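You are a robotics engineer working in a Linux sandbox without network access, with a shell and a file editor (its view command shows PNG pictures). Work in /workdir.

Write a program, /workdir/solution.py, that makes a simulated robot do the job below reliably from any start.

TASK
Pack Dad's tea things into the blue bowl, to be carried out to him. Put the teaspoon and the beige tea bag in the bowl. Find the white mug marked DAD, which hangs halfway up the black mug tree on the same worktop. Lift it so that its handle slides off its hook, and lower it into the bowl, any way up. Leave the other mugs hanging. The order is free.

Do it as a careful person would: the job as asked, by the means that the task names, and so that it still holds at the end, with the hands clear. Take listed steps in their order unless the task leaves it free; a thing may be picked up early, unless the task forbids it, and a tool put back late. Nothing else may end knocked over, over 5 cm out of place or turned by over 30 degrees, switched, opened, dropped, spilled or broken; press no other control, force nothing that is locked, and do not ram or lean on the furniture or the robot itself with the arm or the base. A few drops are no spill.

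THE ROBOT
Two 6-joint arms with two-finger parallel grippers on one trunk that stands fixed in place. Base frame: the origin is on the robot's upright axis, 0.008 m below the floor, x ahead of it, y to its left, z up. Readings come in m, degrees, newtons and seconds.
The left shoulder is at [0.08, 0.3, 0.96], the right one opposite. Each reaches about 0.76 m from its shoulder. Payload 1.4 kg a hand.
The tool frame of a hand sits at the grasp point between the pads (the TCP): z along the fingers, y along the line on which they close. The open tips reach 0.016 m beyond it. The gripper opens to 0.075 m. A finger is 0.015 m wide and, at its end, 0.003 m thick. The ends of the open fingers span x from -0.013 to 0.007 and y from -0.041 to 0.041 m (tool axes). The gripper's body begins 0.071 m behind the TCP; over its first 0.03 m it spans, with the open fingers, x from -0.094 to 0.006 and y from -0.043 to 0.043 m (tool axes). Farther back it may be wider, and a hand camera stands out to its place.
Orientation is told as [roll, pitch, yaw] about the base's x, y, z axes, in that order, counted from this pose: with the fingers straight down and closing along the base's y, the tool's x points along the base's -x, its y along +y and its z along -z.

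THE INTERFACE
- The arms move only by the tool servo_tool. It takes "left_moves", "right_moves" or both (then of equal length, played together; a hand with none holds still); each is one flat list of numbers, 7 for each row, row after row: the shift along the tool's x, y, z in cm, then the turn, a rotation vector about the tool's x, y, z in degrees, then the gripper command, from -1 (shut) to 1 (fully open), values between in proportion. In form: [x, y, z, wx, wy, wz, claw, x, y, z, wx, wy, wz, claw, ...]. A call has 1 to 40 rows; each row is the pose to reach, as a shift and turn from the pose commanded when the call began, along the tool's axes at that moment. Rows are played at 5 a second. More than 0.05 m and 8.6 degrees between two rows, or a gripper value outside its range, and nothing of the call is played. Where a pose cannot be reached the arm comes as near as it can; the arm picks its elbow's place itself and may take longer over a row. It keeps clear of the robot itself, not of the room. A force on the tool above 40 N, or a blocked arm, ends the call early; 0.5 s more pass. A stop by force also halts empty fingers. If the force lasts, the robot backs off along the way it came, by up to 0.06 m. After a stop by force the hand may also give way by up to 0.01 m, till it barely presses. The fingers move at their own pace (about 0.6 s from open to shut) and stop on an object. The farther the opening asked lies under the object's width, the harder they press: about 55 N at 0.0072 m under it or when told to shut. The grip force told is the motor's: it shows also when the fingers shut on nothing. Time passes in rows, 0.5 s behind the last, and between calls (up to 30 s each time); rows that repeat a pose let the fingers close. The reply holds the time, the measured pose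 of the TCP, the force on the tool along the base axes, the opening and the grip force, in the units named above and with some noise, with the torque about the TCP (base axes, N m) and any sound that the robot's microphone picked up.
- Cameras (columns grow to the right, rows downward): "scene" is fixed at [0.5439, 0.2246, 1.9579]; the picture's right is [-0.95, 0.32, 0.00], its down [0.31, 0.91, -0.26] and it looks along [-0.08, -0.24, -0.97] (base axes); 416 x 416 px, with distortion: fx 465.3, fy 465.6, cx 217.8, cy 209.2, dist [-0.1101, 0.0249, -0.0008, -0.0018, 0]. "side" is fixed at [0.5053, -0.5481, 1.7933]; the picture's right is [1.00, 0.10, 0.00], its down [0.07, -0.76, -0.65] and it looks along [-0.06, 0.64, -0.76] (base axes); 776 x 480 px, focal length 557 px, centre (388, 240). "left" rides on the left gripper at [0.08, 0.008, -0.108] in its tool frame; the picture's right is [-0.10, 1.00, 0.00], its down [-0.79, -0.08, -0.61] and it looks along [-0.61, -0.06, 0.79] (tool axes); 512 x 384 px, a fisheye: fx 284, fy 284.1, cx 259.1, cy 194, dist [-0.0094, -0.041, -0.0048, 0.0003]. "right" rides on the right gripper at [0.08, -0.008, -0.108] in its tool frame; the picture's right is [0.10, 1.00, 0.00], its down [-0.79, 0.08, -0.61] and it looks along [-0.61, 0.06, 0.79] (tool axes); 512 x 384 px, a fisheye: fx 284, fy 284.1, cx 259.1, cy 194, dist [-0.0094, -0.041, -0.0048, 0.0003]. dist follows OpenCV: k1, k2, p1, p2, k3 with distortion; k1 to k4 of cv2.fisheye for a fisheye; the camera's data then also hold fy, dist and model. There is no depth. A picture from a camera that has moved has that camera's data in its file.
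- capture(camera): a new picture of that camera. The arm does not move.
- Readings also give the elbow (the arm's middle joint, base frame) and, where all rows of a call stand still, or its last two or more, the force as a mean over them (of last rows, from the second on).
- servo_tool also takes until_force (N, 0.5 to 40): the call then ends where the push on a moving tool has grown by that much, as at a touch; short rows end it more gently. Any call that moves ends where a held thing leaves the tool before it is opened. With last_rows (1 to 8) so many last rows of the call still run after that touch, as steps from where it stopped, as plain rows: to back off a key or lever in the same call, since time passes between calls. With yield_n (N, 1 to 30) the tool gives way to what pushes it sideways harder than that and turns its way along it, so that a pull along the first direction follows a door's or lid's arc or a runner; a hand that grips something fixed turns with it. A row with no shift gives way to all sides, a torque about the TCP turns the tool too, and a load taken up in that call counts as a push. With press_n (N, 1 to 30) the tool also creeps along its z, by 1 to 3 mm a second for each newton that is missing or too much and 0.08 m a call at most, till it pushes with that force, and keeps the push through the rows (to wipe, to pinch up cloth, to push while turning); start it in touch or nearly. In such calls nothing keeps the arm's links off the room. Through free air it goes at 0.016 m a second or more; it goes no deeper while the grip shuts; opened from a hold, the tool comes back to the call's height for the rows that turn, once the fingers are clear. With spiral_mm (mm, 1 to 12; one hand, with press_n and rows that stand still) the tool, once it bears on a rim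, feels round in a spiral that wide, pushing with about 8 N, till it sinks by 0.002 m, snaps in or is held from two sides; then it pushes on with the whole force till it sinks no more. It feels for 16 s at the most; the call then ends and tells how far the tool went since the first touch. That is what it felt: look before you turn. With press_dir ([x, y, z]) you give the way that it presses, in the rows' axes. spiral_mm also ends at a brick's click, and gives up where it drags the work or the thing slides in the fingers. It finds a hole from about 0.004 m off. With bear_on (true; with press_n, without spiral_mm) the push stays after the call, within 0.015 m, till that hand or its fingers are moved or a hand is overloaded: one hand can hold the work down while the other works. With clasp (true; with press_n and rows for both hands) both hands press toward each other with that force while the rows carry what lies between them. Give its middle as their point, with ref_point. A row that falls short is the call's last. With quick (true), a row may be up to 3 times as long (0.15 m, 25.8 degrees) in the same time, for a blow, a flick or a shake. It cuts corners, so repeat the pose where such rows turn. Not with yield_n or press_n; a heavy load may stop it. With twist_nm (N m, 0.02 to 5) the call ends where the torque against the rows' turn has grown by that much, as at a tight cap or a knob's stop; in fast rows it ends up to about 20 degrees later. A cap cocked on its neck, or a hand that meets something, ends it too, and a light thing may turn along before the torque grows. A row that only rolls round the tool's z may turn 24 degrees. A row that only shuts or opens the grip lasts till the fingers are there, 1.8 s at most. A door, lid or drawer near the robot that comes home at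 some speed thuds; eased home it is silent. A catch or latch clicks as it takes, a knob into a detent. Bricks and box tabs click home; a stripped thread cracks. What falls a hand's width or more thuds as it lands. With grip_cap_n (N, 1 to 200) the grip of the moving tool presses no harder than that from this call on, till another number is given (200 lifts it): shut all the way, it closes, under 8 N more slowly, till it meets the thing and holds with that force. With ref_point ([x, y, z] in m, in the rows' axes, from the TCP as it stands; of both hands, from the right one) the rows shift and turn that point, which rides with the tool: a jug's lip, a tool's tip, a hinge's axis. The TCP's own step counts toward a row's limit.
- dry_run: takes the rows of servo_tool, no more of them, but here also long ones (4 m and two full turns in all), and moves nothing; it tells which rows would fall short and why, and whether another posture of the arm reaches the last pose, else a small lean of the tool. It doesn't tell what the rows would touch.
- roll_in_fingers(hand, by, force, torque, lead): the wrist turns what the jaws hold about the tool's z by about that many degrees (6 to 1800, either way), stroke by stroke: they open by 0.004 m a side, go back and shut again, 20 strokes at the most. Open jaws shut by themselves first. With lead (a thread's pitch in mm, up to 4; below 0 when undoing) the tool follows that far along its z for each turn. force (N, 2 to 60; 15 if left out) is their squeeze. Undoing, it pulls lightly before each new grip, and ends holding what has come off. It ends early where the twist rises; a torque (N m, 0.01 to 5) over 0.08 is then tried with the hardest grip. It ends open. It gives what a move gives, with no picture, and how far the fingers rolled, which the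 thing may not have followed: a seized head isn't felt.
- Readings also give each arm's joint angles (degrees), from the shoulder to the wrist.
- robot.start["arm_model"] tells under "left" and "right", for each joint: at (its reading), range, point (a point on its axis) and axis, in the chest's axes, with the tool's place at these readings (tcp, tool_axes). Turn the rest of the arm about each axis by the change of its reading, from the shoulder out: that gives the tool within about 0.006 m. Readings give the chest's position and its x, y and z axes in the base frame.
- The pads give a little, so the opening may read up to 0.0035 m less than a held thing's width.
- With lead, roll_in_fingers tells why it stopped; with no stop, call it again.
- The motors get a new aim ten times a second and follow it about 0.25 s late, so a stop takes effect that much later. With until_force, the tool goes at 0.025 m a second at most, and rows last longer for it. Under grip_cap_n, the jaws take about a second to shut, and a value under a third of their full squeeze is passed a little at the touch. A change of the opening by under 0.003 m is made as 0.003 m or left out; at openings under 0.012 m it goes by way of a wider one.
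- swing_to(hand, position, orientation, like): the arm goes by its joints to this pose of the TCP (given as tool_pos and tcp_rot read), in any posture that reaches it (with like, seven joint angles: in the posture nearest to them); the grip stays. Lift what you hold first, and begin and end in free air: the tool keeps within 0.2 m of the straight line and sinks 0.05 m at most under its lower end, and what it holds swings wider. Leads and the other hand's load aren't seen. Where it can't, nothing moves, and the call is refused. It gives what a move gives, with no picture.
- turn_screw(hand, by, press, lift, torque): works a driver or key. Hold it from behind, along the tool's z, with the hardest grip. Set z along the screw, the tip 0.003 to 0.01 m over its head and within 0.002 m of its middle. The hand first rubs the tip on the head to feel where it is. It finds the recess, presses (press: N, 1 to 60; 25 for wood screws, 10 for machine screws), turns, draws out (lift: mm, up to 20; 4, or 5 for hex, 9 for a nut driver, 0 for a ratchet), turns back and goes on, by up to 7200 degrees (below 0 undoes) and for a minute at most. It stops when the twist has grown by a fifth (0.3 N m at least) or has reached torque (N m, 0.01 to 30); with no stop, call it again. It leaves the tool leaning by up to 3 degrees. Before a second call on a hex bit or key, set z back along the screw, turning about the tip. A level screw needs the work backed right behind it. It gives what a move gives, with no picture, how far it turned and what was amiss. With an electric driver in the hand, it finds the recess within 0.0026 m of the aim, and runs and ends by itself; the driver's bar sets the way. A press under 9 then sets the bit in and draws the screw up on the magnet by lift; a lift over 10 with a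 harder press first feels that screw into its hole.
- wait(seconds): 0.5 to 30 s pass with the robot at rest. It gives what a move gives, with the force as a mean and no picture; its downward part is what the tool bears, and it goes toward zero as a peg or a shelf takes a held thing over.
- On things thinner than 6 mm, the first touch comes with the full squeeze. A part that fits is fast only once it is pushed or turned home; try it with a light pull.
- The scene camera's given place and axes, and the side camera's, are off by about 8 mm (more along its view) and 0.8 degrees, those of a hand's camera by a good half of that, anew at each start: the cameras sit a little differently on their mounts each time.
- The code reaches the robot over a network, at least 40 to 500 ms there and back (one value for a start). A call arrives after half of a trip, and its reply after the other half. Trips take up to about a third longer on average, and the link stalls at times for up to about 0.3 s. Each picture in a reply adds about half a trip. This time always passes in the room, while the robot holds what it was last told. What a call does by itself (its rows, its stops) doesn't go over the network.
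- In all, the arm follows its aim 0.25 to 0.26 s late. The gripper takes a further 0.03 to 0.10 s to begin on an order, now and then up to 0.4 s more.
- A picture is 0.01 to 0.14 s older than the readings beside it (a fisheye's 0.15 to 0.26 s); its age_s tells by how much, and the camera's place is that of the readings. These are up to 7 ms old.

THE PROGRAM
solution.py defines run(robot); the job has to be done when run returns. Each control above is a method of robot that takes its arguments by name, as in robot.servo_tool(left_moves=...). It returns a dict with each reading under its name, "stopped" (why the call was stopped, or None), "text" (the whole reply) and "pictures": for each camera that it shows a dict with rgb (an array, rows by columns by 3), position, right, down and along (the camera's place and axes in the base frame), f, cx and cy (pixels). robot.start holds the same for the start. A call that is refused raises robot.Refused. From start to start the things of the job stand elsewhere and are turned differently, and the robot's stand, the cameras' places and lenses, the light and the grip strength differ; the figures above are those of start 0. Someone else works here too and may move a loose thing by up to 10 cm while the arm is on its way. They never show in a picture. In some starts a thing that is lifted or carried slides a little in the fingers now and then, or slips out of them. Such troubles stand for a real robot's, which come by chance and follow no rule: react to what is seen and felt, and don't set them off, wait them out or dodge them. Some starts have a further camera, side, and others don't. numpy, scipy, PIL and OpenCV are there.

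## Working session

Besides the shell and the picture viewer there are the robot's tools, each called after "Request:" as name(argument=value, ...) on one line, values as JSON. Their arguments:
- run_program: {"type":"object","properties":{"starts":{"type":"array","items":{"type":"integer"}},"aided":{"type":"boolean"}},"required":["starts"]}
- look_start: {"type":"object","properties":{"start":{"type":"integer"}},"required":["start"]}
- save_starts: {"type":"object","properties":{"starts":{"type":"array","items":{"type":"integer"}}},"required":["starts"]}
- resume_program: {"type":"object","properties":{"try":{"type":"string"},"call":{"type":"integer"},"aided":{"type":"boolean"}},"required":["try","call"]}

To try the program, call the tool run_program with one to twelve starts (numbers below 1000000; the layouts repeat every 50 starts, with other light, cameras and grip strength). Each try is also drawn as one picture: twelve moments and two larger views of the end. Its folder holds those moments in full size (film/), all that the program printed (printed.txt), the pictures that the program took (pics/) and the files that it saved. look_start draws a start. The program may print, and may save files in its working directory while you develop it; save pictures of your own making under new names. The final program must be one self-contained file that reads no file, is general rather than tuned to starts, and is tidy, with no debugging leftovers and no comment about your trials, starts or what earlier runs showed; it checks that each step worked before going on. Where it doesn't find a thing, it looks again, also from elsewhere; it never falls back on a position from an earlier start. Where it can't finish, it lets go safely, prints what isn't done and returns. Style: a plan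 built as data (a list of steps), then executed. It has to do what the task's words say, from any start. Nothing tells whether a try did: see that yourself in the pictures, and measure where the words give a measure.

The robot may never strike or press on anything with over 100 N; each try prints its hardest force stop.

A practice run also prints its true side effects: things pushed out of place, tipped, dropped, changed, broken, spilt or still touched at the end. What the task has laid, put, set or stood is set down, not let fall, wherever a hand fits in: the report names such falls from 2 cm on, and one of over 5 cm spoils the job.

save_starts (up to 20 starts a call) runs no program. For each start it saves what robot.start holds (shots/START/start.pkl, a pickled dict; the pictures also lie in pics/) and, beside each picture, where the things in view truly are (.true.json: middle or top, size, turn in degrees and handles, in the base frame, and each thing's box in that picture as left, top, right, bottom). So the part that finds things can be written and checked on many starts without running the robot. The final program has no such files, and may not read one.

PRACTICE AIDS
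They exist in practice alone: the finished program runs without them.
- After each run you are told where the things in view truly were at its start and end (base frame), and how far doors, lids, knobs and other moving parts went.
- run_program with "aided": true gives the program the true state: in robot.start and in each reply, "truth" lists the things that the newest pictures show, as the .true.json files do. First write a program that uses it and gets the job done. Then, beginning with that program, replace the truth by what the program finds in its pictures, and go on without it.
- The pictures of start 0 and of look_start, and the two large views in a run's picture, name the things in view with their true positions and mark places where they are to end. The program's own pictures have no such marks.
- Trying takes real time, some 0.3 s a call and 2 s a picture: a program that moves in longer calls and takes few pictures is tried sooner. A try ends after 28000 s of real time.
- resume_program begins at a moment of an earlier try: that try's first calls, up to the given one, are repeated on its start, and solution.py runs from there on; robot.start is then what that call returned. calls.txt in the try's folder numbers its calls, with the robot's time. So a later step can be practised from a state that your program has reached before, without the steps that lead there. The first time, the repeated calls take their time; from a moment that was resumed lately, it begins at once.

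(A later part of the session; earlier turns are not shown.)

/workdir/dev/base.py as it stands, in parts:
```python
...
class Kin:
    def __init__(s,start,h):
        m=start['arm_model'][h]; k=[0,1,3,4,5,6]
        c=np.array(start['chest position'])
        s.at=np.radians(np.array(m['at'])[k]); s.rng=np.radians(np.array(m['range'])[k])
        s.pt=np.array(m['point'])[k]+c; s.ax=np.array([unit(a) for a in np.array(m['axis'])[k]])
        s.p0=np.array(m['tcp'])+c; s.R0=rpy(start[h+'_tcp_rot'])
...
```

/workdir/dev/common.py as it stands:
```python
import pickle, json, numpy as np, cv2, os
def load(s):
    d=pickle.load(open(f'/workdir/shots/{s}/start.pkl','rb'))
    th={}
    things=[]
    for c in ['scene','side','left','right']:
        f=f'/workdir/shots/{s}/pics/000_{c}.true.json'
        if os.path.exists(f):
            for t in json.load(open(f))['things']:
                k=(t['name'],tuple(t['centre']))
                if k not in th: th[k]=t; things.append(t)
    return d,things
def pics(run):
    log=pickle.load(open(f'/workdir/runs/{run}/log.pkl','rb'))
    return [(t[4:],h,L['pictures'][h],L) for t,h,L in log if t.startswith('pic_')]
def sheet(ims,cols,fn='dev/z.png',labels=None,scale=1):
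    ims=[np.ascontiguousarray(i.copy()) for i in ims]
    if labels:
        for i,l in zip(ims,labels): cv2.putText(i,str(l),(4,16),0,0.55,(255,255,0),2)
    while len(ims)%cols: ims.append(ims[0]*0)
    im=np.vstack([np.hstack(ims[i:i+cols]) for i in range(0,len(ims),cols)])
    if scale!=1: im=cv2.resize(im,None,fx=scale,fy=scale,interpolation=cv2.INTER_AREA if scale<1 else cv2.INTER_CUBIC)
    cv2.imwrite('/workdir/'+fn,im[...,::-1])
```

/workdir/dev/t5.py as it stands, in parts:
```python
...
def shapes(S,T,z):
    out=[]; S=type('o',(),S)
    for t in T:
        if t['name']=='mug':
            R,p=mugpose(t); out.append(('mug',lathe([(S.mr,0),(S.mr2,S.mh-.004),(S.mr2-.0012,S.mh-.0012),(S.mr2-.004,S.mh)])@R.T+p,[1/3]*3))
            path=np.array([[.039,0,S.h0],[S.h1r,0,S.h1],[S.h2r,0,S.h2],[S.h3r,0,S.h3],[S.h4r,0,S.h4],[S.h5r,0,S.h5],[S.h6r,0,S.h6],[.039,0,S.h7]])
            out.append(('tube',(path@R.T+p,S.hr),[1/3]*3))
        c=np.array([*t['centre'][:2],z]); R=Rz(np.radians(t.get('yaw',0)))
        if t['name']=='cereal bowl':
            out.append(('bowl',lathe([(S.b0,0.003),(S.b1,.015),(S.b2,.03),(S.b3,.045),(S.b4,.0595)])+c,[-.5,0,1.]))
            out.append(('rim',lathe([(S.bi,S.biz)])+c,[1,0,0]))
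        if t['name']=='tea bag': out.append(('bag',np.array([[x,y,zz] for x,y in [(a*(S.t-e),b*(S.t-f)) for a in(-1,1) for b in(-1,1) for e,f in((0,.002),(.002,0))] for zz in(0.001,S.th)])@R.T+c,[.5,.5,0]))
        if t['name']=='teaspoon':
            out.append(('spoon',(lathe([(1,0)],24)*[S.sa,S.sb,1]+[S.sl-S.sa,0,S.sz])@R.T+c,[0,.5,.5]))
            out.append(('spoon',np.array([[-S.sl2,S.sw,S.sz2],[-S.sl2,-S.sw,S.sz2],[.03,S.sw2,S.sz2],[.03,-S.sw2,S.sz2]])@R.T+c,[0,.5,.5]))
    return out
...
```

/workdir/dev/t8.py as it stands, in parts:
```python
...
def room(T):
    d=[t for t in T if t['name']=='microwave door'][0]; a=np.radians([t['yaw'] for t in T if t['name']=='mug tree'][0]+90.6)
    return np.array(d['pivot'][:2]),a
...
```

```bash
mkdir -p /workdir/src; cd /workdir/src; cat > a_geometry.py <<'EOF'
"""Pack the tea bag, the teaspoon and the mug marked DAD into the blue bowl.

Things are found by fitting their outlines to the pictures. One Kalman filter holds their poses
together with the height of the worktop and the errors of the arms' joints and of the cameras.
Grips, placings and paths are chosen by reach and by clearance in that model of the room.

Poses are 4 x 4 matrices in the base frame, lengths are in metres and angles in degrees.
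"""
from collections import namedtuple

import cv2
import numpy as np
from scipy.spatial.transform import Rotation

X, Y, Z = np.eye(3)
inv = np.linalg.inv


class Setback(Exception):
    """A step did not work out; it may be tried again."""


# ---------------------------------------------------------------------------------- geometry

def length(v):
    return np.sqrt(np.einsum("...i,...i", v, v))


def unit(v):
    return v / (length(v)[..., None] + 1e-12)


def shift(p):
    p = np.asarray(p, float)
    pose = np.tile(np.eye(4), p.shape[:-1] + (1, 1))
    pose[..., :3, 3] = p
    return pose


def along(axis, distance):
    return shift(np.multiply.outer(distance, axis))


def twist(m):
    """The pose for a shift m[:3] and a rotation vector m[3:]."""
    pose = shift(m[..., :3])
    turn = Rotation.from_rotvec(m[..., 3:].reshape(-1, 3), degrees=True)
    pose[..., :3, :3] = turn.as_matrix().reshape(m.shape[:-1] + (3, 3))
    return pose


def untwist(pose):
    turn = Rotation.from_matrix(pose[..., :3, :3].reshape(-1, 3, 3)).as_rotvec(degrees=True)
    return np.concatenate([pose[..., :3, 3], turn.reshape(pose.shape[:-2] + (3,))], -1)


def about(axis, angle):
    return twist(np.multiply.outer(angle, np.r_[0, 0, 0, axis]))


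def place(pose, points):
    """Points (n, 3) carried by a pose, or by each of many poses."""
    return points @ np.swapaxes(pose[..., :3, :3], -1, -2) + pose[..., None, :3, 3]


def origin(pose):
    return pose[..., :3, 3]


def combinations(*values):
    return [v.ravel() for v in np.meshgrid(*values, indexing="ij")]


def spread(metres, degrees):
    """The covariance of a pose, from the deviations along and about its axes."""
    return np.diag(np.r_[np.broadcast_to(metres, 3), np.broadcast_to(degrees, 3)] ** 2.0)


def lathe(profile, count=40):
    a = np.linspace(0, 2 * np.pi, count, endpoint=False)
    return np.vstack([np.c_[r * np.cos(a), r * np.sin(a), np.full(count, z)] for r, z in profile])


def block(xs, ys, zs):
    return np.transpose(combinations(xs, ys, zs)).astype(float)


def to_box(points, low, high):
    d = np.maximum(low - points, points - high)
    return length(np.maximum(d, 0)) + np.minimum(d.max(-1), 0)


def to_path(points, path):
    nearest = np.inf
    for a, b in zip(path[:-1], path[1:]):
        t = np.clip((points - a) @ (b - a) / ((b - a) @ (b - a)), 0, 1)
        nearest = np.minimum(nearest, length(points - a - t[..., None] * (b - a)))
    return nearest


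def radial(points):
    return np.stack([length(points[..., :2]), points[..., 2]], -1)


def to_cylinder(points, radius, low, high):
    return to_box(radial(points), (-radius, low), (radius, high))


EOF
cat > b_shapes.py <<'EOF'
# ------------------------------------------------------------------------------------ shapes
# An outline is an array (n, 3, 3): for each sample its point, its tangent and the mix of red,
# green and blue that is greater on the inner side of the edge than on the outer.

LIGHTER, DARKER = np.full(3, 1 / 3), np.full(3, -1 / 3)
REDDER, BLUER = np.array([1.0, 0, 0]), np.array([-0.5, 0, 1.0])

# The bowl stands on its origin.
BOWL_OUTSIDE = lathe([(0.042, 0.003), (0.057, 0.015), (0.066, 0.03), (0.071, 0.045), (0.0755, 0.06)])
BOWL_RIM = lathe([(0.072, 0.06)])
BOWL_WALL = np.array([(0, 0.006), (0.034, 0.006), (0.046, 0.0105), (0.055, 0.0165),
                      (0.064, 0.0305), (0.069, 0.0455), (0.0735, 0.0585)])
BOWL_RADIUS, BOWL_HEIGHT = 0.072, 0.061

# The tea bag and the spoon lie on their origins; the spoon's head is at +x.
BAG_HALF = 0.027
BAG = np.vstack([block((-a, a), (-b, b), (0.001, 0.0065))
                 for a, b in ((BAG_HALF, BAG_HALF - 0.002), (BAG_HALF - 0.002, BAG_HALF))])
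SPOON_HEAD = lathe([(1, 0)], 24) * (0.0205, 0.013, 0) + (0.0445, 0, 0.0065)
SPOON_HANDLE = np.vstack([block([-0.064], (-0.006, 0.006), [0.002]),
                          block([0.03], (-0.0035, 0.0035), [0.005])])
SPOON_SPINE = np.array([(-0.062, 0, 0.002), (0.022, 0, 0.005), (0.044, 0, 0.002), (0.063, 0, 0.005)])

# A mug's origin is the middle of its mouth; its bottom is at +z and its handle at +x.
MUG_RADIUS, MUG_HEIGHT, HANDLE_RADIUS = 0.0405, 0.092, 0.005
MUG_BODY = lathe([(MUG_RADIUS, 0), (0.038, 0.088), (0.0368, 0.0908), (0.034, MUG_HEIGHT)])
MUG_HANDLE = np.array([(0.039, 0, 0.017), (0.058, 0, 0.016), (0.0675, 0, 0.021), (0.0715, 0, 0.028),
                       (0.0715, 0, 0.053), (0.0685, 0, 0.0615), (0.06, 0, 0.0685), (0.039, 0, 0.073)])
MUG_MIDDLE = np.array([0, 0, MUG_HEIGHT / 2])

# The mug tree: where a mug hangs on each of its hooks.
HOOKS = [about(Z, bearing) @ shift((0.06, 0, height)) for bearing, height in
         ((165, 0.145), (30, 0.145), (110, 0.03), (230, 0.03), (290, 0.23))]
HALFWAY_HOOKS = (0, 1)

# The furniture, from the worktop's front left corner: x leads inward, y to the left.
WORKTOP = (0, -1.5, -0.038), (0.65, 0, 0)
FURNITURE = [((0.02, -1.5, -0.9), (0.65, 0, -0.038)),          # cabinet
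             ((0.175, -0.82, 0), (0.65, -0.295, 0.285)),       # microwave
             ((0.13, -0.76, 0.03), (0.18, -0.61, 0.26)),       # its handle and dial
             ((0.24, -1.5, 0.47), (0.65, 0.05, 1.3))]          # wall cupboard

# A finger's edge as the hand camera sees it, in tool axes with y counted from the pad.
FINGER_EDGE = np.array([(0.0067, 0.0202, -0.045), (0.0067, 0.0162, -0.035), (0.0067, 0.0095, -0.02),
                        (0.0067, 0.0045, 0), (0.0067, 0.002, 0.016), (0.002, 0, 0.016),
                        (-0.0068, 0, 0.012), (-0.0174, 0, 0), (-0.033, 0, -0.024)])
FULL_OPENING = 0.075


def trace(path, eye, colour):
    """An outline along a path, sampled evenly as seen from the eye."""
    steps = length(np.diff(path, axis=0)) / length((path[1:] + path[:-1]) / 2 - eye)
    run = np.r_[0, np.cumsum(steps)]
    at = np.arange(0.5, np.clip(run[-1] / 0.012, 16, 110) // 1)
    at *= run[-1] / len(at)
    i = np.searchsorted(run, at) - 1
    edge = path[i + 1] - path[i]
    points = path[i] + edge * ((at - run[i]) / steps[i])[:, None]
    return np.stack([points, unit(edge), np.broadcast_to(colour, points.shape)], 1)


def rim_of(corners, eye):
    """The closed path that bounds a convex body as seen from the eye."""
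    rays = corners - eye
    ahead = unit(unit(rays).mean(0))
    right = unit(np.cross(ahead, (0.3, 0.5, 0.81)))
    flat = np.c_[rays @ right, rays @ np.cross(ahead, right)] / np.maximum(rays @ ahead, 1e-3)[:, None]
    order = cv2.convexHull(1000 * flat.astype(np.float32), returnPoints=False)[:, 0]
    return corners[np.r_[order, order[0]]]


def silhouette(corners, eye, colour=LIGHTER):
    return trace(rim_of(corners, eye), eye, colour)


def moved(pose, outline):
    return np.stack([place(pose, outline[:, 0]), outline[:, 1] @ pose[:3, :3].T, outline[:, 2]], 1)


def bowl_outline(eye):
    return np.vstack([silhouette(BOWL_RIM, eye, REDDER), silhouette(BOWL_OUTSIDE, eye, BLUER)[::2]])


def bag_outline(eye):
    return silhouette(BAG, eye)


def spoon_outline(eye):
    head, handle = silhouette(SPOON_HEAD, eye), silhouette(SPOON_HANDLE, eye)
    return np.vstack([head[head[:, 0, 0] > 0.026], handle[handle[:, 0, 0] < 0.02]])


def mug_outline(eye):
    parts = [silhouette(MUG_BODY, eye)]
    for sign in (1, -1):
        side = trace(MUG_HANDLE[::sign], eye, LIGHTER)
        side[:, 0] += HANDLE_RADIUS * unit(np.cross(side[:, 1], side[:, 0] - eye))
        parts.append(side)
    return np.vstack(parts)


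def tree_outline(eye, hooks):
    return np.vstack([moved(hook, mug_outline(place(inv(hook), eye)[0])) for hook in hooks])


def room_outline(eye):
    """The worktop's front and left edges; from beyond an edge its lower side bounds the wood."""
    front = np.linspace((0, -0.7, 0), (0, -0.01, 0), 24) + Z * WORKTOP[0][2] * (eye[0] < 0)
    left = np.linspace((0.01, 0, 0), (0.35, 0, 0), 12) + Z * WORKTOP[0][2] * (eye[1] > 0)
    return np.vstack([trace(front, eye, DARKER), trace(left, eye, DARKER)])


def fingers_outline(eye):
    edge = FINGER_EDGE + Y * FULL_OPENING / 2
    return np.vstack([trace(edge[::-1], eye, DARKER), trace(edge * (1, -1, 1), eye, DARKER)])


def bowl_distance(points):
    return to_path(radial(points), BOWL_WALL) - 0.003


def bag_distance(points):
    return to_box(points, BAG.min(0), BAG.max(0))


def spoon_distance(points):
    return to_path(points, SPOON_SPINE) - 0.003


def mug_distance(points):
    body = to_cylinder(points, MUG_RADIUS, 0, MUG_HEIGHT) + 0.0025 * np.clip(points[..., 2] / MUG_HEIGHT, 0, 1)
    near = body < 0.08
    body[near] = np.minimum(body[near], to_path(points[near], MUG_HANDLE) - HANDLE_RADIUS)
    return body


def tree_distance(points, hooks):
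    nearest = to_cylinder(points, 0.14, 0, 0.42)
    near = nearest < 0.06
    close = points[near]
    parts = [to_cylinder(close, 0.075, 0, 0.008), to_cylinder(close, 0.006, 0, 0.42),
             to_cylinder(close, 0.025, 0.37, 0.42)]
    nearest[near] = np.min(parts + [mug_distance(place(inv(hook), close)) for hook in hooks], 0)
    return nearest


def room_distance(points):
    return np.min([to_box(points, *box) for box in FURNITURE], 0)


def worktop_distance(points):
    return to_box(points, *WORKTOP)


EOF
cat > c_kinematics.py <<'EOF'
# -------------------------------------------------------------------------------- kinematics

SIDES = {"left": 1, "right": -1}
SHOULDER = np.array([0.06, 0.3, 0.96])
SHOULDER_OFFSET, UPPER_ARM, FOREARM, WRIST = 0.02, 0.264, 0.2523, 0.0739
WRIST_TO_TCP = np.array([0.044, 0, 0.1663])
JOINT_LOW = np.array([-140, -80, 12, -70, -82, -112])
JOINT_HIGH = np.array([140, 110, 155, 98, 82, 112])
FINGERS_DOWN = about(Y, 180)


def links(side, q):
    """The frames of shoulder, elbow, wrist pitch, wrist yaw and tool at the joint angles q."""
    q = np.moveaxis(q, -1, 0)
    shoulder = shift(SHOULDER * (1, SIDES[side], 1)) @ about(Z, q[0]) @ along(X, SHOULDER_OFFSET) @ about(Y, q[1])
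    elbow = shoulder @ along(Z, UPPER_ARM) @ about(Y, q[2])
    pitch = elbow @ along(Z, FOREARM) @ about(Y, q[3])
    yaw = pitch @ along(Z, WRIST) @ about(X, q[4])
    return shoulder, elbow, pitch, yaw, yaw @ about(Z, q[5]) @ shift(WRIST_TO_TCP)


def joints_for(side, tool):
    """The joint angles for a tool pose; beyond reach the elbow comes out straight."""
    wrist = origin(tool @ shift(-WRIST_TO_TCP)) - SHOULDER * (1, SIDES[side], 1)
    bearing = np.arctan2(wrist[..., 1], wrist[..., 0])
    r = about(Z, -np.degrees(bearing)) @ tool
    pitch = (np.arctan2(r[..., 0, 2], r[..., 2, 2]) + 1) % (2 * np.pi) - 1
    out = length(wrist[..., :2]) - SHOULDER_OFFSET - WRIST * np.sin(pitch)
    up = wrist[..., 2] - WRIST * np.cos(pitch)
    bend = np.arccos(np.clip((out**2 + up**2 - UPPER_ARM**2 - FOREARM**2) / (2 * UPPER_ARM * FOREARM), -1, 1))
    lift = np.arctan2(out, up) - np.arctan2(FOREARM * np.sin(bend), UPPER_ARM + FOREARM * np.cos(bend))
    yaw, roll = -np.arcsin(np.clip(r[..., 1, 2], -1, 1)), np.arctan2(r[..., 1, 0], r[..., 1, 1])
    return np.degrees(np.stack([bearing, lift, bend, pitch - lift - bend, yaw, roll], -1))


def joint_room(q):
    """How many degrees the joint nearest to a limit has left."""
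    return np.minimum(q - JOINT_LOW, JOINT_HIGH - q).min(-1)


def read_tool(reply, side):
    pose = shift(reply[f"{side}_tool_pos"])
    pose[:3, :3] = Rotation.from_euler("xyz", reply[f"{side}_tcp_rot"], degrees=True).as_matrix()
    return pose @ FINGERS_DOWN


def balls(points, radius):
    return np.c_[points, np.broadcast_to(radius, len(points))]


def finger_balls(opening):
    one = np.vstack([FINGER_EDGE, [(-0.0068, 0.002, 0.012), (-0.012, 0.006, 0), (-0.02, 0.012, -0.024),
                                   (0.0067, 0.023, -0.05), (0.0067, 0.023, -0.07), (-0.05, 0, -0.04),
                                   (-0.03, 0.02, -0.05)]]) + Y * opening / 2
    return balls(np.vstack([one, one * (1, -1, 1)]), 0)


HAND_BALLS = np.vstack([
    balls(block(np.linspace(-0.084, -0.004, 4), np.linspace(-0.035, 0.035, 4), (-0.073, -0.092)), 0.012),
    balls(block([-0.044], [0], (-0.12, -0.15, -0.18)), 0.034),
    balls(np.linspace((0, 0, -0.118), (0.06, 0, -0.118), 4), 0.012),
    balls([(0.083, 0, -0.113)], 0.022)])


def arm_balls(side, q, carried):
    """Balls (x, y, z, radius) that cover the arm, followed by those that ride on the tool."""
    shoulder, elbow, pitch, yaw, tool = links(side, q)
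    parts = [(shoulder, balls(np.outer((0.09, 0.18, UPPER_ARM), Z), 0.055)),
             (elbow, balls(np.outer(np.linspace(0.05, FOREARM, 5), Z), 0.05)),
             (yaw, balls([(0, 0, -0.03), (0, 0, 0), (-0.045, 0, 0)], 0.038)),
             (tool, carried)]
    centres = np.concatenate([place(pose, part[:, :3]) for pose, part in parts], -2)
    return centres, np.concatenate([part[:, 3] for _, part in parts])


EOF
cat > d_vision.py <<'EOF'
# ------------------------------------------------------------------------------------ vision

Match = namedtuple("Match", "pose information support share")


def sample(image, pixels):
    flat = pixels.reshape(len(pixels), -1, 2).astype(np.float32)
    values = cv2.remap(image, flat, None, cv2.INTER_LINEAR, borderMode=cv2.BORDER_REPLICATE)
    return values.reshape(pixels.shape[:-1] + image.shape[2:])


def edge_field(grey, blur):
    """For each pixel the way towards the lighter side, about 1 long on a clear edge."""
    smooth = cv2.GaussianBlur(np.sqrt(grey), (0, 0), blur)
    slope = np.dstack([cv2.Sobel(smooth, -1, 1, 0), cv2.Sobel(smooth, -1, 0, 1)]) * blur / 8
    return slope / np.sqrt(length(slope)[..., None] ** 2 + 0.03**2)


class View:
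    """A picture with its lens. Points are given in the camera's axes."""

    def __init__(self, camera, picture):
        self.camera = camera
        image = cv2.GaussianBlur(picture["rgb"].astype(np.float32), (0, 0), 0.7)
        self.image = image / np.maximum(np.percentile(image, 92, axis=(0, 1)), 20).astype(np.float32)
        self.grey = self.image.mean(2)
        self.field = edge_field(self.grey, 2.0)
        self.told = shift(picture["position"])
        axes = np.transpose([picture["right"], picture["down"], picture["along"]])
        self.told[:3, :3] = Rotation.from_matrix(axes).as_matrix()
        self.focal = np.array([picture["f"], picture.get("fy", picture["f"])])
        self.centre = np.array([picture["cx"], picture["cy"]])
        self.distortion = picture.get("dist", np.zeros(5))
        self.fisheye = picture.get("model") == "fisheye"
        self.free = np.zeros(self.grey.shape, np.uint8)
        self.free[3:-3, 3:-3] = 1
        if self.fisheye:
            rows, columns = np.indices(self.grey.shape)
            self.free[np.hypot(columns - self.centre[0], rows - self.centre[1]) > 268] = 0

    def pixels(self, points):
        x, y, z = np.moveaxis(points, -1, 0)
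        k = self.distortion
        if self.fisheye:
            r = np.hypot(x, y) + 1e-12
            angle = np.minimum(np.arctan2(r, z), 1.3)
            gain = angle * np.polyval([*k[::-1], 1], angle**2) / r
            return np.stack([x * gain, y * gain], -1) * self.focal + self.centre
        x, y = np.clip([x, y] / np.maximum(z, 1e-3), -1.2, 1.2)
        r2 = x * x + y * y
        gain = np.polyval([k[4], k[1], k[0], 1], r2)
        u = x * gain + 2 * k[2] * x * y + k[3] * (r2 + 2 * x * x)
        v = y * gain + 2 * k[3] * x * y + k[2] * (r2 + 2 * y * y)
        return np.stack([u, v], -1) * self.focal + self.centre

    def shows(self, points):
        column, row = np.moveaxis(np.round(self.pixels(points)).astype(int), -1, 0)
        height, width = self.free.shape
        return self.free[np.clip(row, 0, height - 1), np.clip(column, 0, width - 1)] > 0

    def cover_hand(self, tool, opening):
        """Leave out the parts of the picture that the hand itself fills."""
        finger = np.array([(0.007, 0, 0.016), (-0.007, 0, 0.014), (0.007, 0.003, 0.016), (0.007, 0.024, -0.048),
                           (0.007, 0.024, -0.07), (0.007, 0, -0.07), (-0.06, 0, -0.06)]) + Y * opening / 2
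        for part in (finger, finger * (1, -1, 1), block((-0.094, 0.008), (-0.047, 0.047), (-0.06, -0.1))):
            edge = silhouette(place(tool, part), np.zeros(3))[:, 0]
            polygon = [np.round(self.pixels(edge)).astype(np.int32)]
            cv2.fillPoly(self.free, polygon, 0)
            cv2.polylines(self.free, polygon, True, 0, 7)

    def normals(self, pose, outline):
        """The outline's pixels and their outward directions."""
        pixels = self.pixels(place(pose, outline[:, 0]))
        tangent = unit(self.pixels(place(pose, outline[:, 0] + 1e-4 * outline[:, 1])) - pixels)
        return pixels, tangent[..., ::-1] * (1, -1)

    def edges(self, pixels, normals, colours, reach):
        """How far along each normal the best edge lies, and whether there is one."""
        offsets = np.arange(-reach - 1.5, reach + 1.6, 0.5)
        line = pixels[:, None] + offsets[:, None] * normals[:, None]
        beside = normals[:, None, ::-1] * (1, -1)
        profile = sum(sample(self.image, line + k * beside) for k in (-1, 0, 1)) / 3
        profile = np.einsum("nki,ni->nk", profile, colours)
        drop = profile[:, :-2] - profile[:, 2:]
        before, here, after = drop[:, :-2], drop[:, 1:-1], drop[:, 2:]
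        offsets = offsets[2:-2]
        peak = (here >= before) & (here > after) & (here > 0.018)
        merit = peak * np.sqrt(np.abs(here)) * np.exp(-(offsets / reach) ** 2)
        best = np.arange(len(pixels)), merit.argmax(1)
        bend = np.minimum(before - 2 * here + after, -1e-6)
        return offsets[best[1]] + (peak * 0.25 * (before - after) / bend)[best], peak[best]

    def refine(self, outline_at, start, prior, guess=np.zeros(6), reaches=(8, 5, 3, 2)):
        """Pull a pose onto the picture's edges; outline_at(pose) gives the outline and what shows of it."""
        m, stiffness = guess.copy(), inv(prior)
        nudges = np.r_[[1e-4] * 3, [0.05] * 3]
        for reach in reaches:
            pose = start @ twist(m)
            if reach in (reaches[0], reaches[-1]):
                outline, shown = outline_at(pose)
                outline = outline[shown]
                if len(outline) < 10:
                    return Match(pose, np.zeros((6, 6)), 0.0, shown.mean())
            pixels, normals = self.normals(pose, outline)
            gaps, found = self.edges(pixels, normals, outline[:, 2], reach)
            nudged = self.pixels(place(start @ twist(m + np.diag(nudges)), outline[:, 0]))
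            slopes = np.einsum("kni,ni->nk", nudged - pixels, normals) / nudges
            step, scale = np.zeros(6), max(0.5, reach / 4)
            for _ in range(5):
                weights = found / (1 + ((gaps - slopes @ step) / scale) ** 2) / (1.5 * scale) ** 2
                pull = slopes.T * weights
                step = np.linalg.solve(pull @ slopes + stiffness, pull @ gaps - stiffness @ m)
            m += step
        blur = pull.sum(1)      # blur widens or narrows the whole outline, which tells nothing of its pose
        information = pull @ slopes - np.outer(blur, blur) / (weights.sum() + 0.3**-2)
        support = np.mean(found & (np.abs(gaps - slopes @ step) < 1.2))
        return Match(start @ twist(m), information, support, shown.mean())

    def match(self, outline_at, start, prior):
        """Try many poses within the prior, and refine the likeliest."""
        outline, shown = outline_at(start)
        if shown.sum() < 10:
            return Match(start, np.zeros((6, 6)), 0.0, shown.mean())
        outline = outline[shown][::1 + shown.sum() // 90]
        draws = np.random.default_rng(0).normal(size=(1500, 6))
        guesses = draws @ np.linalg.cholesky(prior).T
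        _, normals = self.normals(start, outline)
        field = sample(self.field, self.pixels(place(start @ twist(guesses), outline[:, 0])))
        merit = -np.einsum("kni,ni->k", field, normals * np.sign(outline[:, 2].sum(1))[:, None])
        best = Match(start, np.zeros((6, 6)), 0.0, shown.mean())
        for guess in [*guesses[np.argsort(-merit)[:3]], np.zeros(6)]:
            match = self.refine(outline_at, start, prior, guess)
            if match.support * match.share > best.support * best.share:
                best = match
            if best.support > 0.85:
                break
        return best


EOF
cat > e_world.py <<'EOF'
# ------------------------------------------------------------------------ the model of the room

Thing = namedtuple("Thing", "outline distance support height")
NOMINAL_WORKTOP = 0.91
JOINT_ERRORS = np.diag(np.array([1.2, 2, 2.5, 2.5, 3, 3.5]) ** 2)
ARM_PLAY = spread(0.0015, 0.3)
FIXED_CAMERA_ERROR = spread((0.008, 0.008, 0.014), 0.8)
ON_WORKTOP = spread((0.02, 0.02, 0.0004), (0.3, 0.3, 12))
ANYHOW = spread(0.012, 12)
SHAPE_ERROR = spread(0.0005, 0.5)


class World:
    """A Kalman filter over the things' poses and the errors of arms and cameras."""

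    def __init__(self, start):
        self.hooks = list(HOOKS)
        self.things = {
            "bowl": Thing(bowl_outline, bowl_distance, 0.5, BOWL_HEIGHT),
            "tree": Thing(lambda eye: tree_outline(eye, self.hooks), lambda p: tree_distance(p, self.hooks), 0.4, 0.18),
            "room": Thing(room_outline, room_distance, 0.5, 0),
            "mug": Thing(mug_outline, mug_distance, 0.45, MUG_RADIUS),
            "tea bag": Thing(bag_outline, bag_distance, 0.7, 0.005),
            "teaspoon": Thing(spoon_outline, spoon_distance, 0.6, 0.004)}
        names = [*self.things, "worktop", "scene", "side", *SIDES, *(side + " play" for side in SIDES)]
        self.slot = {name: np.arange(6) + 6 * i for i, name in enumerate(names)}
        self.x, self.cov = np.zeros(6 * len(names)), np.zeros((6 * len(names),) * 2)
        self.anchor = {}        # where each thing was found, with the worktop at its nominal height
        self.reply = start      # the newest readings
        self.mount, self.last_look = {}, {}
        self.loosen("worktop", spread((0, 0, 0.012), 0))
        self.loosen("scene", FIXED_CAMERA_ERROR)
        self.loosen("side", FIXED_CAMERA_ERROR)
        for side in SIDES:
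            self.loosen(side, JOINT_ERRORS)
            self.loosen(side + " play", ARM_PLAY)
            self.calibrate(side, View(side, start["pictures"][side]))

    # The state

    def loosen(self, name, covariance, keep=1.0):
        """Add doubt about a part of the state, after fading what was known by the factor keep."""
        i = self.slot[name]
        self.x[i] *= keep
        self.cov[i] *= keep
        self.cov[:, i] *= keep
        self.cov[np.ix_(i, i)] += covariance

    def put(self, name, pose, covariance):
        self.anchor[name] = twist(-self.x[self.slot["worktop"]]) @ pose
        self.loosen(name, covariance, keep=0)

    def part(self, name, x=None):
        return (self.x if x is None else x)[..., self.slot[name]]

    def height(self):
        return NOMINAL_WORKTOP + self.part("worktop")[2]

    def pose(self, name, x=None):
        return twist(self.part("worktop", x)) @ self.anchor[name] @ twist(self.part(name, x))

    def joints(self, side, x=None):
        return joints_for(side, read_tool(self.reply, side)) + self.part(side, x)

    def tool(self, side, x=None):
        """Where the tool truly is."""
        return links(side, self.joints(side, x))[-1] @ twist(self.part(side + " play", x))

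    def eye(self, view, x=None):
        if view.camera in SIDES:
            return self.tool(view.camera, x) @ self.mount[view.camera]
        return view.told @ twist(self.part(view.camera, x))

    def linearise(self, measure, x):
        values = measure(np.vstack([x, x + 1e-5 * np.eye(len(x))]))
        return values[0], (values[1:] - values[0]).T / 1e-5

    def update(self, misfit):
        """Take in a measurement; misfit(x) is its error in standard deviations."""
        x = self.x
        for _ in range(3):
            error, slopes = self.linearise(misfit, x)
            gain = self.cov @ slopes.T @ inv(slopes @ self.cov @ slopes.T + np.eye(len(error)))
            x = self.x - gain @ (error + slopes @ (self.x - x))
        cov = self.cov - gain @ slopes @ self.cov
        self.x, self.cov = x, (cov + cov.T) / 2

    def calibrate(self, side, view):
        """Find how a camera sits on its hand from the outlines of the open fingers."""
        tool = read_tool(self.reply, side)
        mount = inv(tool) @ view.told
        outline = moved(inv(mount), fingers_outline(origin(mount)))
        match = view.refine(lambda pose: (outline, np.ones(len(outline), bool)), np.eye(4),
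                            spread(0.004, 0.4), reaches=(16, 10, 6, 3, 2))
        self.mount[side] = mount @ inv(match.pose)
        self.last_look[side] = tool
        self.update(lambda x: (origin(self.tool(side, x)) - origin(tool)) / 0.008)

    # Distances

    def distance(self, points, skip=()):
        """From points to the nearest thing, piece of furniture or arm that is not named in skip."""
        nearest = np.full(points.shape[:-1], 1.0)
        for name in self.anchor.keys() - set(skip):
            nearest = np.minimum(nearest, self.things[name].distance(place(inv(self.pose(name)), points)))
        if "room" in self.anchor and "worktop" not in skip:
            nearest = np.minimum(nearest, worktop_distance(place(inv(self.pose("room")), points)))
        for side in SIDES.keys() - set(skip):
            frames = links(side, self.joints(side))
            spine = np.array([origin(f) for f in (*frames[:4], frames[4] @ shift((-0.03, 0, -0.05)))])
            nearest = np.minimum(nearest, to_path(points, spine) - 0.055)
        return nearest

    def in_sight(self, eye, points, skip):
        """Whether nothing lies between each point and the eye."""
        steps = np.r_[0.003:0.12:0.004, 0.12:0.75:0.015]
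        rays = eye - points
        probes = points[:, None] + unit(rays)[:, None] * np.minimum(steps, length(rays)[:, None])[..., None]
        return self.distance(probes, {"worktop", "tea bag", "teaspoon", *skip}).min(1) > -0.001

    def in_bowl(self, points):
        r, z = np.moveaxis(radial(place(inv(self.pose("bowl")), points)), -1, 0)
        return (r < BOWL_RADIUS) & (z < BOWL_HEIGHT + 0.03)

    # Seeing

    def view(self, camera, picture):
        view = View(camera, picture)
        if camera in SIDES:
            view.cover_hand(inv(self.mount[camera]), self.reply[f"{camera}_width"])
            tool = read_tool(self.reply, camera)
            travel = untwist(inv(self.last_look[camera]) @ tool)
            keep = 0.95 * np.exp(-length(travel[:3]) / 0.15 - length(travel[3:]) / 40)
            self.loosen(camera + " play", (1 - keep**2) * ARM_PLAY, keep)
            self.last_look[camera] = tool
        return view

    def outliner(self, view, name):
        """A function from a thing's pose before the camera to its outline and what shows of it."""
        thing, eye = self.things[name], self.eye(view)

        def outline_at(pose):
            lens = origin(inv(pose))
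            outline = thing.outline(lens)
            points = place(eye @ pose, outline[:, 0])
            shown = view.shows(place(pose, outline[:, 0]))
            shown[shown] = self.in_sight(origin(eye), points[shown], (name, view.camera))
            if name in ("mug", "tree"):
                probes = outline[:, :1] + unit(lens - outline[:, :1]) * np.r_[0.004:0.22:0.008][:, None]
                shown &= thing.distance(probes).min(1) > -0.0015
            return outline, shown
        return outline_at

    def expect(self, view, name):
        """A thing's pose before the camera, and its covariance."""
        pose = inv(self.eye(view)) @ self.pose(name)
        _, slopes = self.linearise(lambda x: untwist(inv(self.eye(view, x) @ pose) @ self.pose(name, x)), self.x)
        return pose, slopes @ self.cov @ slopes.T + SHAPE_ERROR

    def absorb(self, view, name, match):
        values, vectors = np.linalg.eigh(match.information @ inv(np.eye(6) + SHAPE_ERROR @ match.information))
        root = vectors * np.sqrt(np.maximum(values, 0))
        self.update(lambda x: untwist(inv(self.eye(view, x) @ match.pose) @ self.pose(name, x)) @ root)

    def track(self, view, name):
        """Look for a thing where it should be: True if seen, False if gone, None if out of sight."""
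        pose, doubt = self.expect(view, name)
        nudge = spread((0.004, 0.004, 0), (0, 0, 3 * (name != "room")))
        match = view.match(self.outliner(view, name), pose, 2 * doubt + nudge)
        if match.support < self.things[name].support or match.share < 0.25:
            return False if match.share > 0.6 else None
        jump = untwist(inv(pose) @ match.pose)
        if jump @ match.information @ np.linalg.solve(np.eye(6) + doubt @ match.information, jump) > 30:
            self.loosen(name, 9 * nudge)
        self.absorb(view, name, match)
        return True

    def sweep(self, view, name, postures, centre, radius, allowed):
        """The likeliest poses for a thing in one of the postures, from the picture laid flat."""
        cell, margin = 0.002, 0.45 if name == "room" else 0.2
        inner, border = int(radius / cell), int(margin / cell)
        ticks = np.arange(-inner - border, inner + border + 1) * cell
        level = np.r_[centre[:2], self.height() + self.things[name].height]
        eye = self.eye(view)
        plane = place(inv(eye), level + np.stack([*np.meshgrid(ticks, ticks), np.zeros((len(ticks),) * 2)], -1))
        field = edge_field(sample(view.grey, view.pixels(plane)), 1.2) * view.shows(plane)[..., None]
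        size = 2 * inner + 1
        coarse = np.linspace(-radius, radius, size // 5)
        spots = np.stack([*np.meshgrid(coarse, coarse), np.zeros((len(coarse),) * 2)], -1)
        peaks = []
        for posture in postures:
            pose = shift((*centre[:2], self.height())) @ posture
            outline = moved(pose, self.things[name].outline(place(inv(pose), origin(eye))[0]))
            outline = outline[outline[:, 2, 0] != BLUER[0]][::1 + len(outline) // 80]
            rays = np.stack([outline[:, 0], outline[:, 0] + 1e-3 * outline[:, 1]]) - origin(eye)
            flat = (origin(eye) + rays * ((level[2] - eye[2, 3]) / rays[..., 2:]) - level)[..., :2]
            inward = unit(flat[1] - flat[0])[:, ::-1] * (1, -1) * np.sign(outline[:, 2].sum(1))[:, None]
            merit = np.zeros((size, size), np.float32)
            for (column, row), way in zip(np.round(flat[0] / cell).astype(int) + border, inward.astype(np.float32)):
                if 0 <= min(row, column) and max(row, column) <= 2 * border:
                    patch = field[row:row + size, column:column + size]
                    merit += patch[..., 0] * way[0] + patch[..., 1] * way[1]
            merit *= cv2.resize(allowed(shift(spots) @ pose).astype(np.uint8), merit.shape,
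                                interpolation=cv2.INTER_NEAREST)
            for _ in range(3):
                _, top, _, spot = cv2.minMaxLoc(merit)
                if top > 0.2 * len(outline):
                    peaks.append((top / len(outline), shift((*(np.array(spot) - inner) * cell, 0)) @ pose))
                cv2.circle(merit, spot, 12, 0, -1)
        return [pose for _, pose in sorted(peaks, key=lambda peak: -peak[0])[:6]]

    def search(self, view, name, postures, centre, radius, allowed):
        """Look for a thing all over an area, and take it into the model if it is there."""
        before = self.anchor.copy(), self.x.copy(), self.cov.copy()
        found = []
        for pose in self.sweep(view, name, postures, centre, radius, allowed):
            self.put(name, pose, ON_WORKTOP / 9)
            match = view.refine(self.outliner(view, name), *self.expect(view, name), reaches=(5, 3, 2))
            if match.support >= self.things[name].support and match.share > 0.4:
                found.append((match.support * np.sqrt(match.share), pose, match))
        self.anchor, self.x, self.cov = before
        if found:
            _, pose, match = max(found, key=lambda entry: entry[0])
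            self.put(name, pose, ON_WORKTOP)
            self.absorb(view, name, match)
        return bool(found)


EOF
cd /workdir; cat > dev/lib.py <<'EOF'
import sys,glob,time,pickle,os
sys.path.insert(0,'/workdir/dev')
from common import *
exec(''.join(open(f).read() for f in sorted(glob.glob('/workdir/src/[a-y]_*.py'))))
np.set_printoptions(precision=4,suppress=True,linewidth=200)
def overlay(w,view,names=None,z=2):
    im=(np.clip(view.image,0,1.1)**.7/1.07*255).astype('uint8'); im=cv2.resize(im,None,fx=z,fy=z,interpolation=cv2.INTER_CUBIC)
    for n in names or list(w.anchor):
        pose=inv(w.eye(view))@w.pose(n); o,s=w.outliner(view,n)(pose)
        for q in view.pixels(place(pose,o[s,0])): cv2.circle(im,tuple(int(round(z*c+(z-1)/2)) for c in q),1,(255,0,0),-1)
    return im
def get(T,n): return next((t for t in T if t['name']==n),None)
def yaw(P): return np.degrees(np.arctan2(P[1,0],P[0,0]))
EOF
cat > dev/u1.py <<'EOF'
from lib import *
ims=[]
for s in [int(a) for a in sys.argv[1:]]:
    st,T=load(s); t0=time.time(); w=World(st); v=w.view('scene',st['pictures']['scene'])
    anyw=lambda P:np.ones(P.shape[:-2],bool)
    ok=w.search(v,'bowl',[np.eye(4)],np.array([.55,0]),.4,anyw); t1=time.time()
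    b=origin(w.pose('bowl'))
    def al(P):
        c=np.einsum('...ji,...j->...i',P[...,:3,:3],b-origin(P)); return (c[...,0]>.03)&(c[...,0]<.25)&(c[...,1]<-.03)&(c[...,1]>-.45)
    ok2=w.search(v,'room',about(Z,np.arange(-60,61,3.)),b+[-.05,.15,0],.3,al); t2=time.time()
    d=get(T,'microwave door'); out=f"{s} {ok} {ok2} bowl {(b-get(T,'cereal bowl')['centre'])[:2]*1000//1} t {t1-t0:.1f} {t2-t1:.1f}"
    if ok2:
        R=w.pose('room'); out+=f" yaw {yaw(R):.1f} bowl@ {place(inv(R),b)[0,:2]}"
        e=b-get(T,'cereal bowl')['centre']
        if d: out+=f" door {place(inv(R),np.array(d['pivot'])+e)[0,:2]}"
        m=[t for t in T if t['name']=='mug' and t['centre'][2]>1.07 and t['centre'][2]<1.14 and abs(t['yaw'])>90]
        if m: out+=f" dad {place(inv(R),np.array(m[0]['centre'])+e)[0,:2]} {(m[0]['yaw']-yaw(R))%360:.1f}"
    print(out,flush=True); ims.append(overlay(w,v,z=1))
sheet(ims[:20],5)
EOF
python3 dev/u1.py 0 1 2 3 4 5 6 38 43 138
```

```text
0 True True bowl [ -1. -12.] t 0.2 0.5 yaw 0.6 bowl@ [ 0.0845 -0.2268] door [ 0.1847 -0.3019] dad [ 0.2262 -0.0623] 164.4
1 True True bowl [17. -5.] t 0.1 0.5 yaw 4.7 bowl@ [ 0.0755 -0.2113] door [ 0.1843 -0.3045] dad [ 0.224 -0.078] 164.3
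2 True True bowl [13. 14.] t 0.1 0.4 yaw -0.9 bowl@ [ 0.0863 -0.183 ] door [ 0.1791 -0.3057] dad [ 0.2172 -0.0421] 164.9
3 True True bowl [-7. 11.] t 0.1 0.5 yaw -5.9 bowl@ [ 0.0975 -0.26  ] door [ 0.1755 -0.3052] dad [ 0.2482 -0.1127] 164.9
4 True True bowl [ 3. -2.] t 0.1 0.5 yaw 1.0 bowl@ [ 0.0852 -0.191 ] door [ 0.1803 -0.3046] dad [ 0.2173 -0.0692] 165.0
5 True True bowl [-14.  -4.] t 0.1 0.5 yaw -5.9 bowl@ [ 0.0685 -0.2063] door [ 0.1826 -0.307 ] dad [ 0.2244 -0.0815] 163.9
6 True True bowl [1. 3.] t 0.1 0.5 yaw 2.4 bowl@ [ 0.0744 -0.1979] door [ 0.1851 -0.3027] dad [ 0.2217 -0.051 ] 165.6
38 True True bowl [-8. -8.] t 0.1 0.5 yaw 49.9 bowl@ [ 0.1389 -0.2311] dad [ 0.2721 -0.1113] 164.1
43 True True bowl [-3. -6.] t 0.1 0.6 yaw 44.7 bowl@ [ 0.091  -0.1759] dad [ 0.2226 -0.0542] 165.3
138 True True bowl [ 1. -1.] t 0.1 0.5 yaw 48.8 bowl@ [ 0.1391 -0.2318] dad [ 0.2698 -0.1094] 165.2
```

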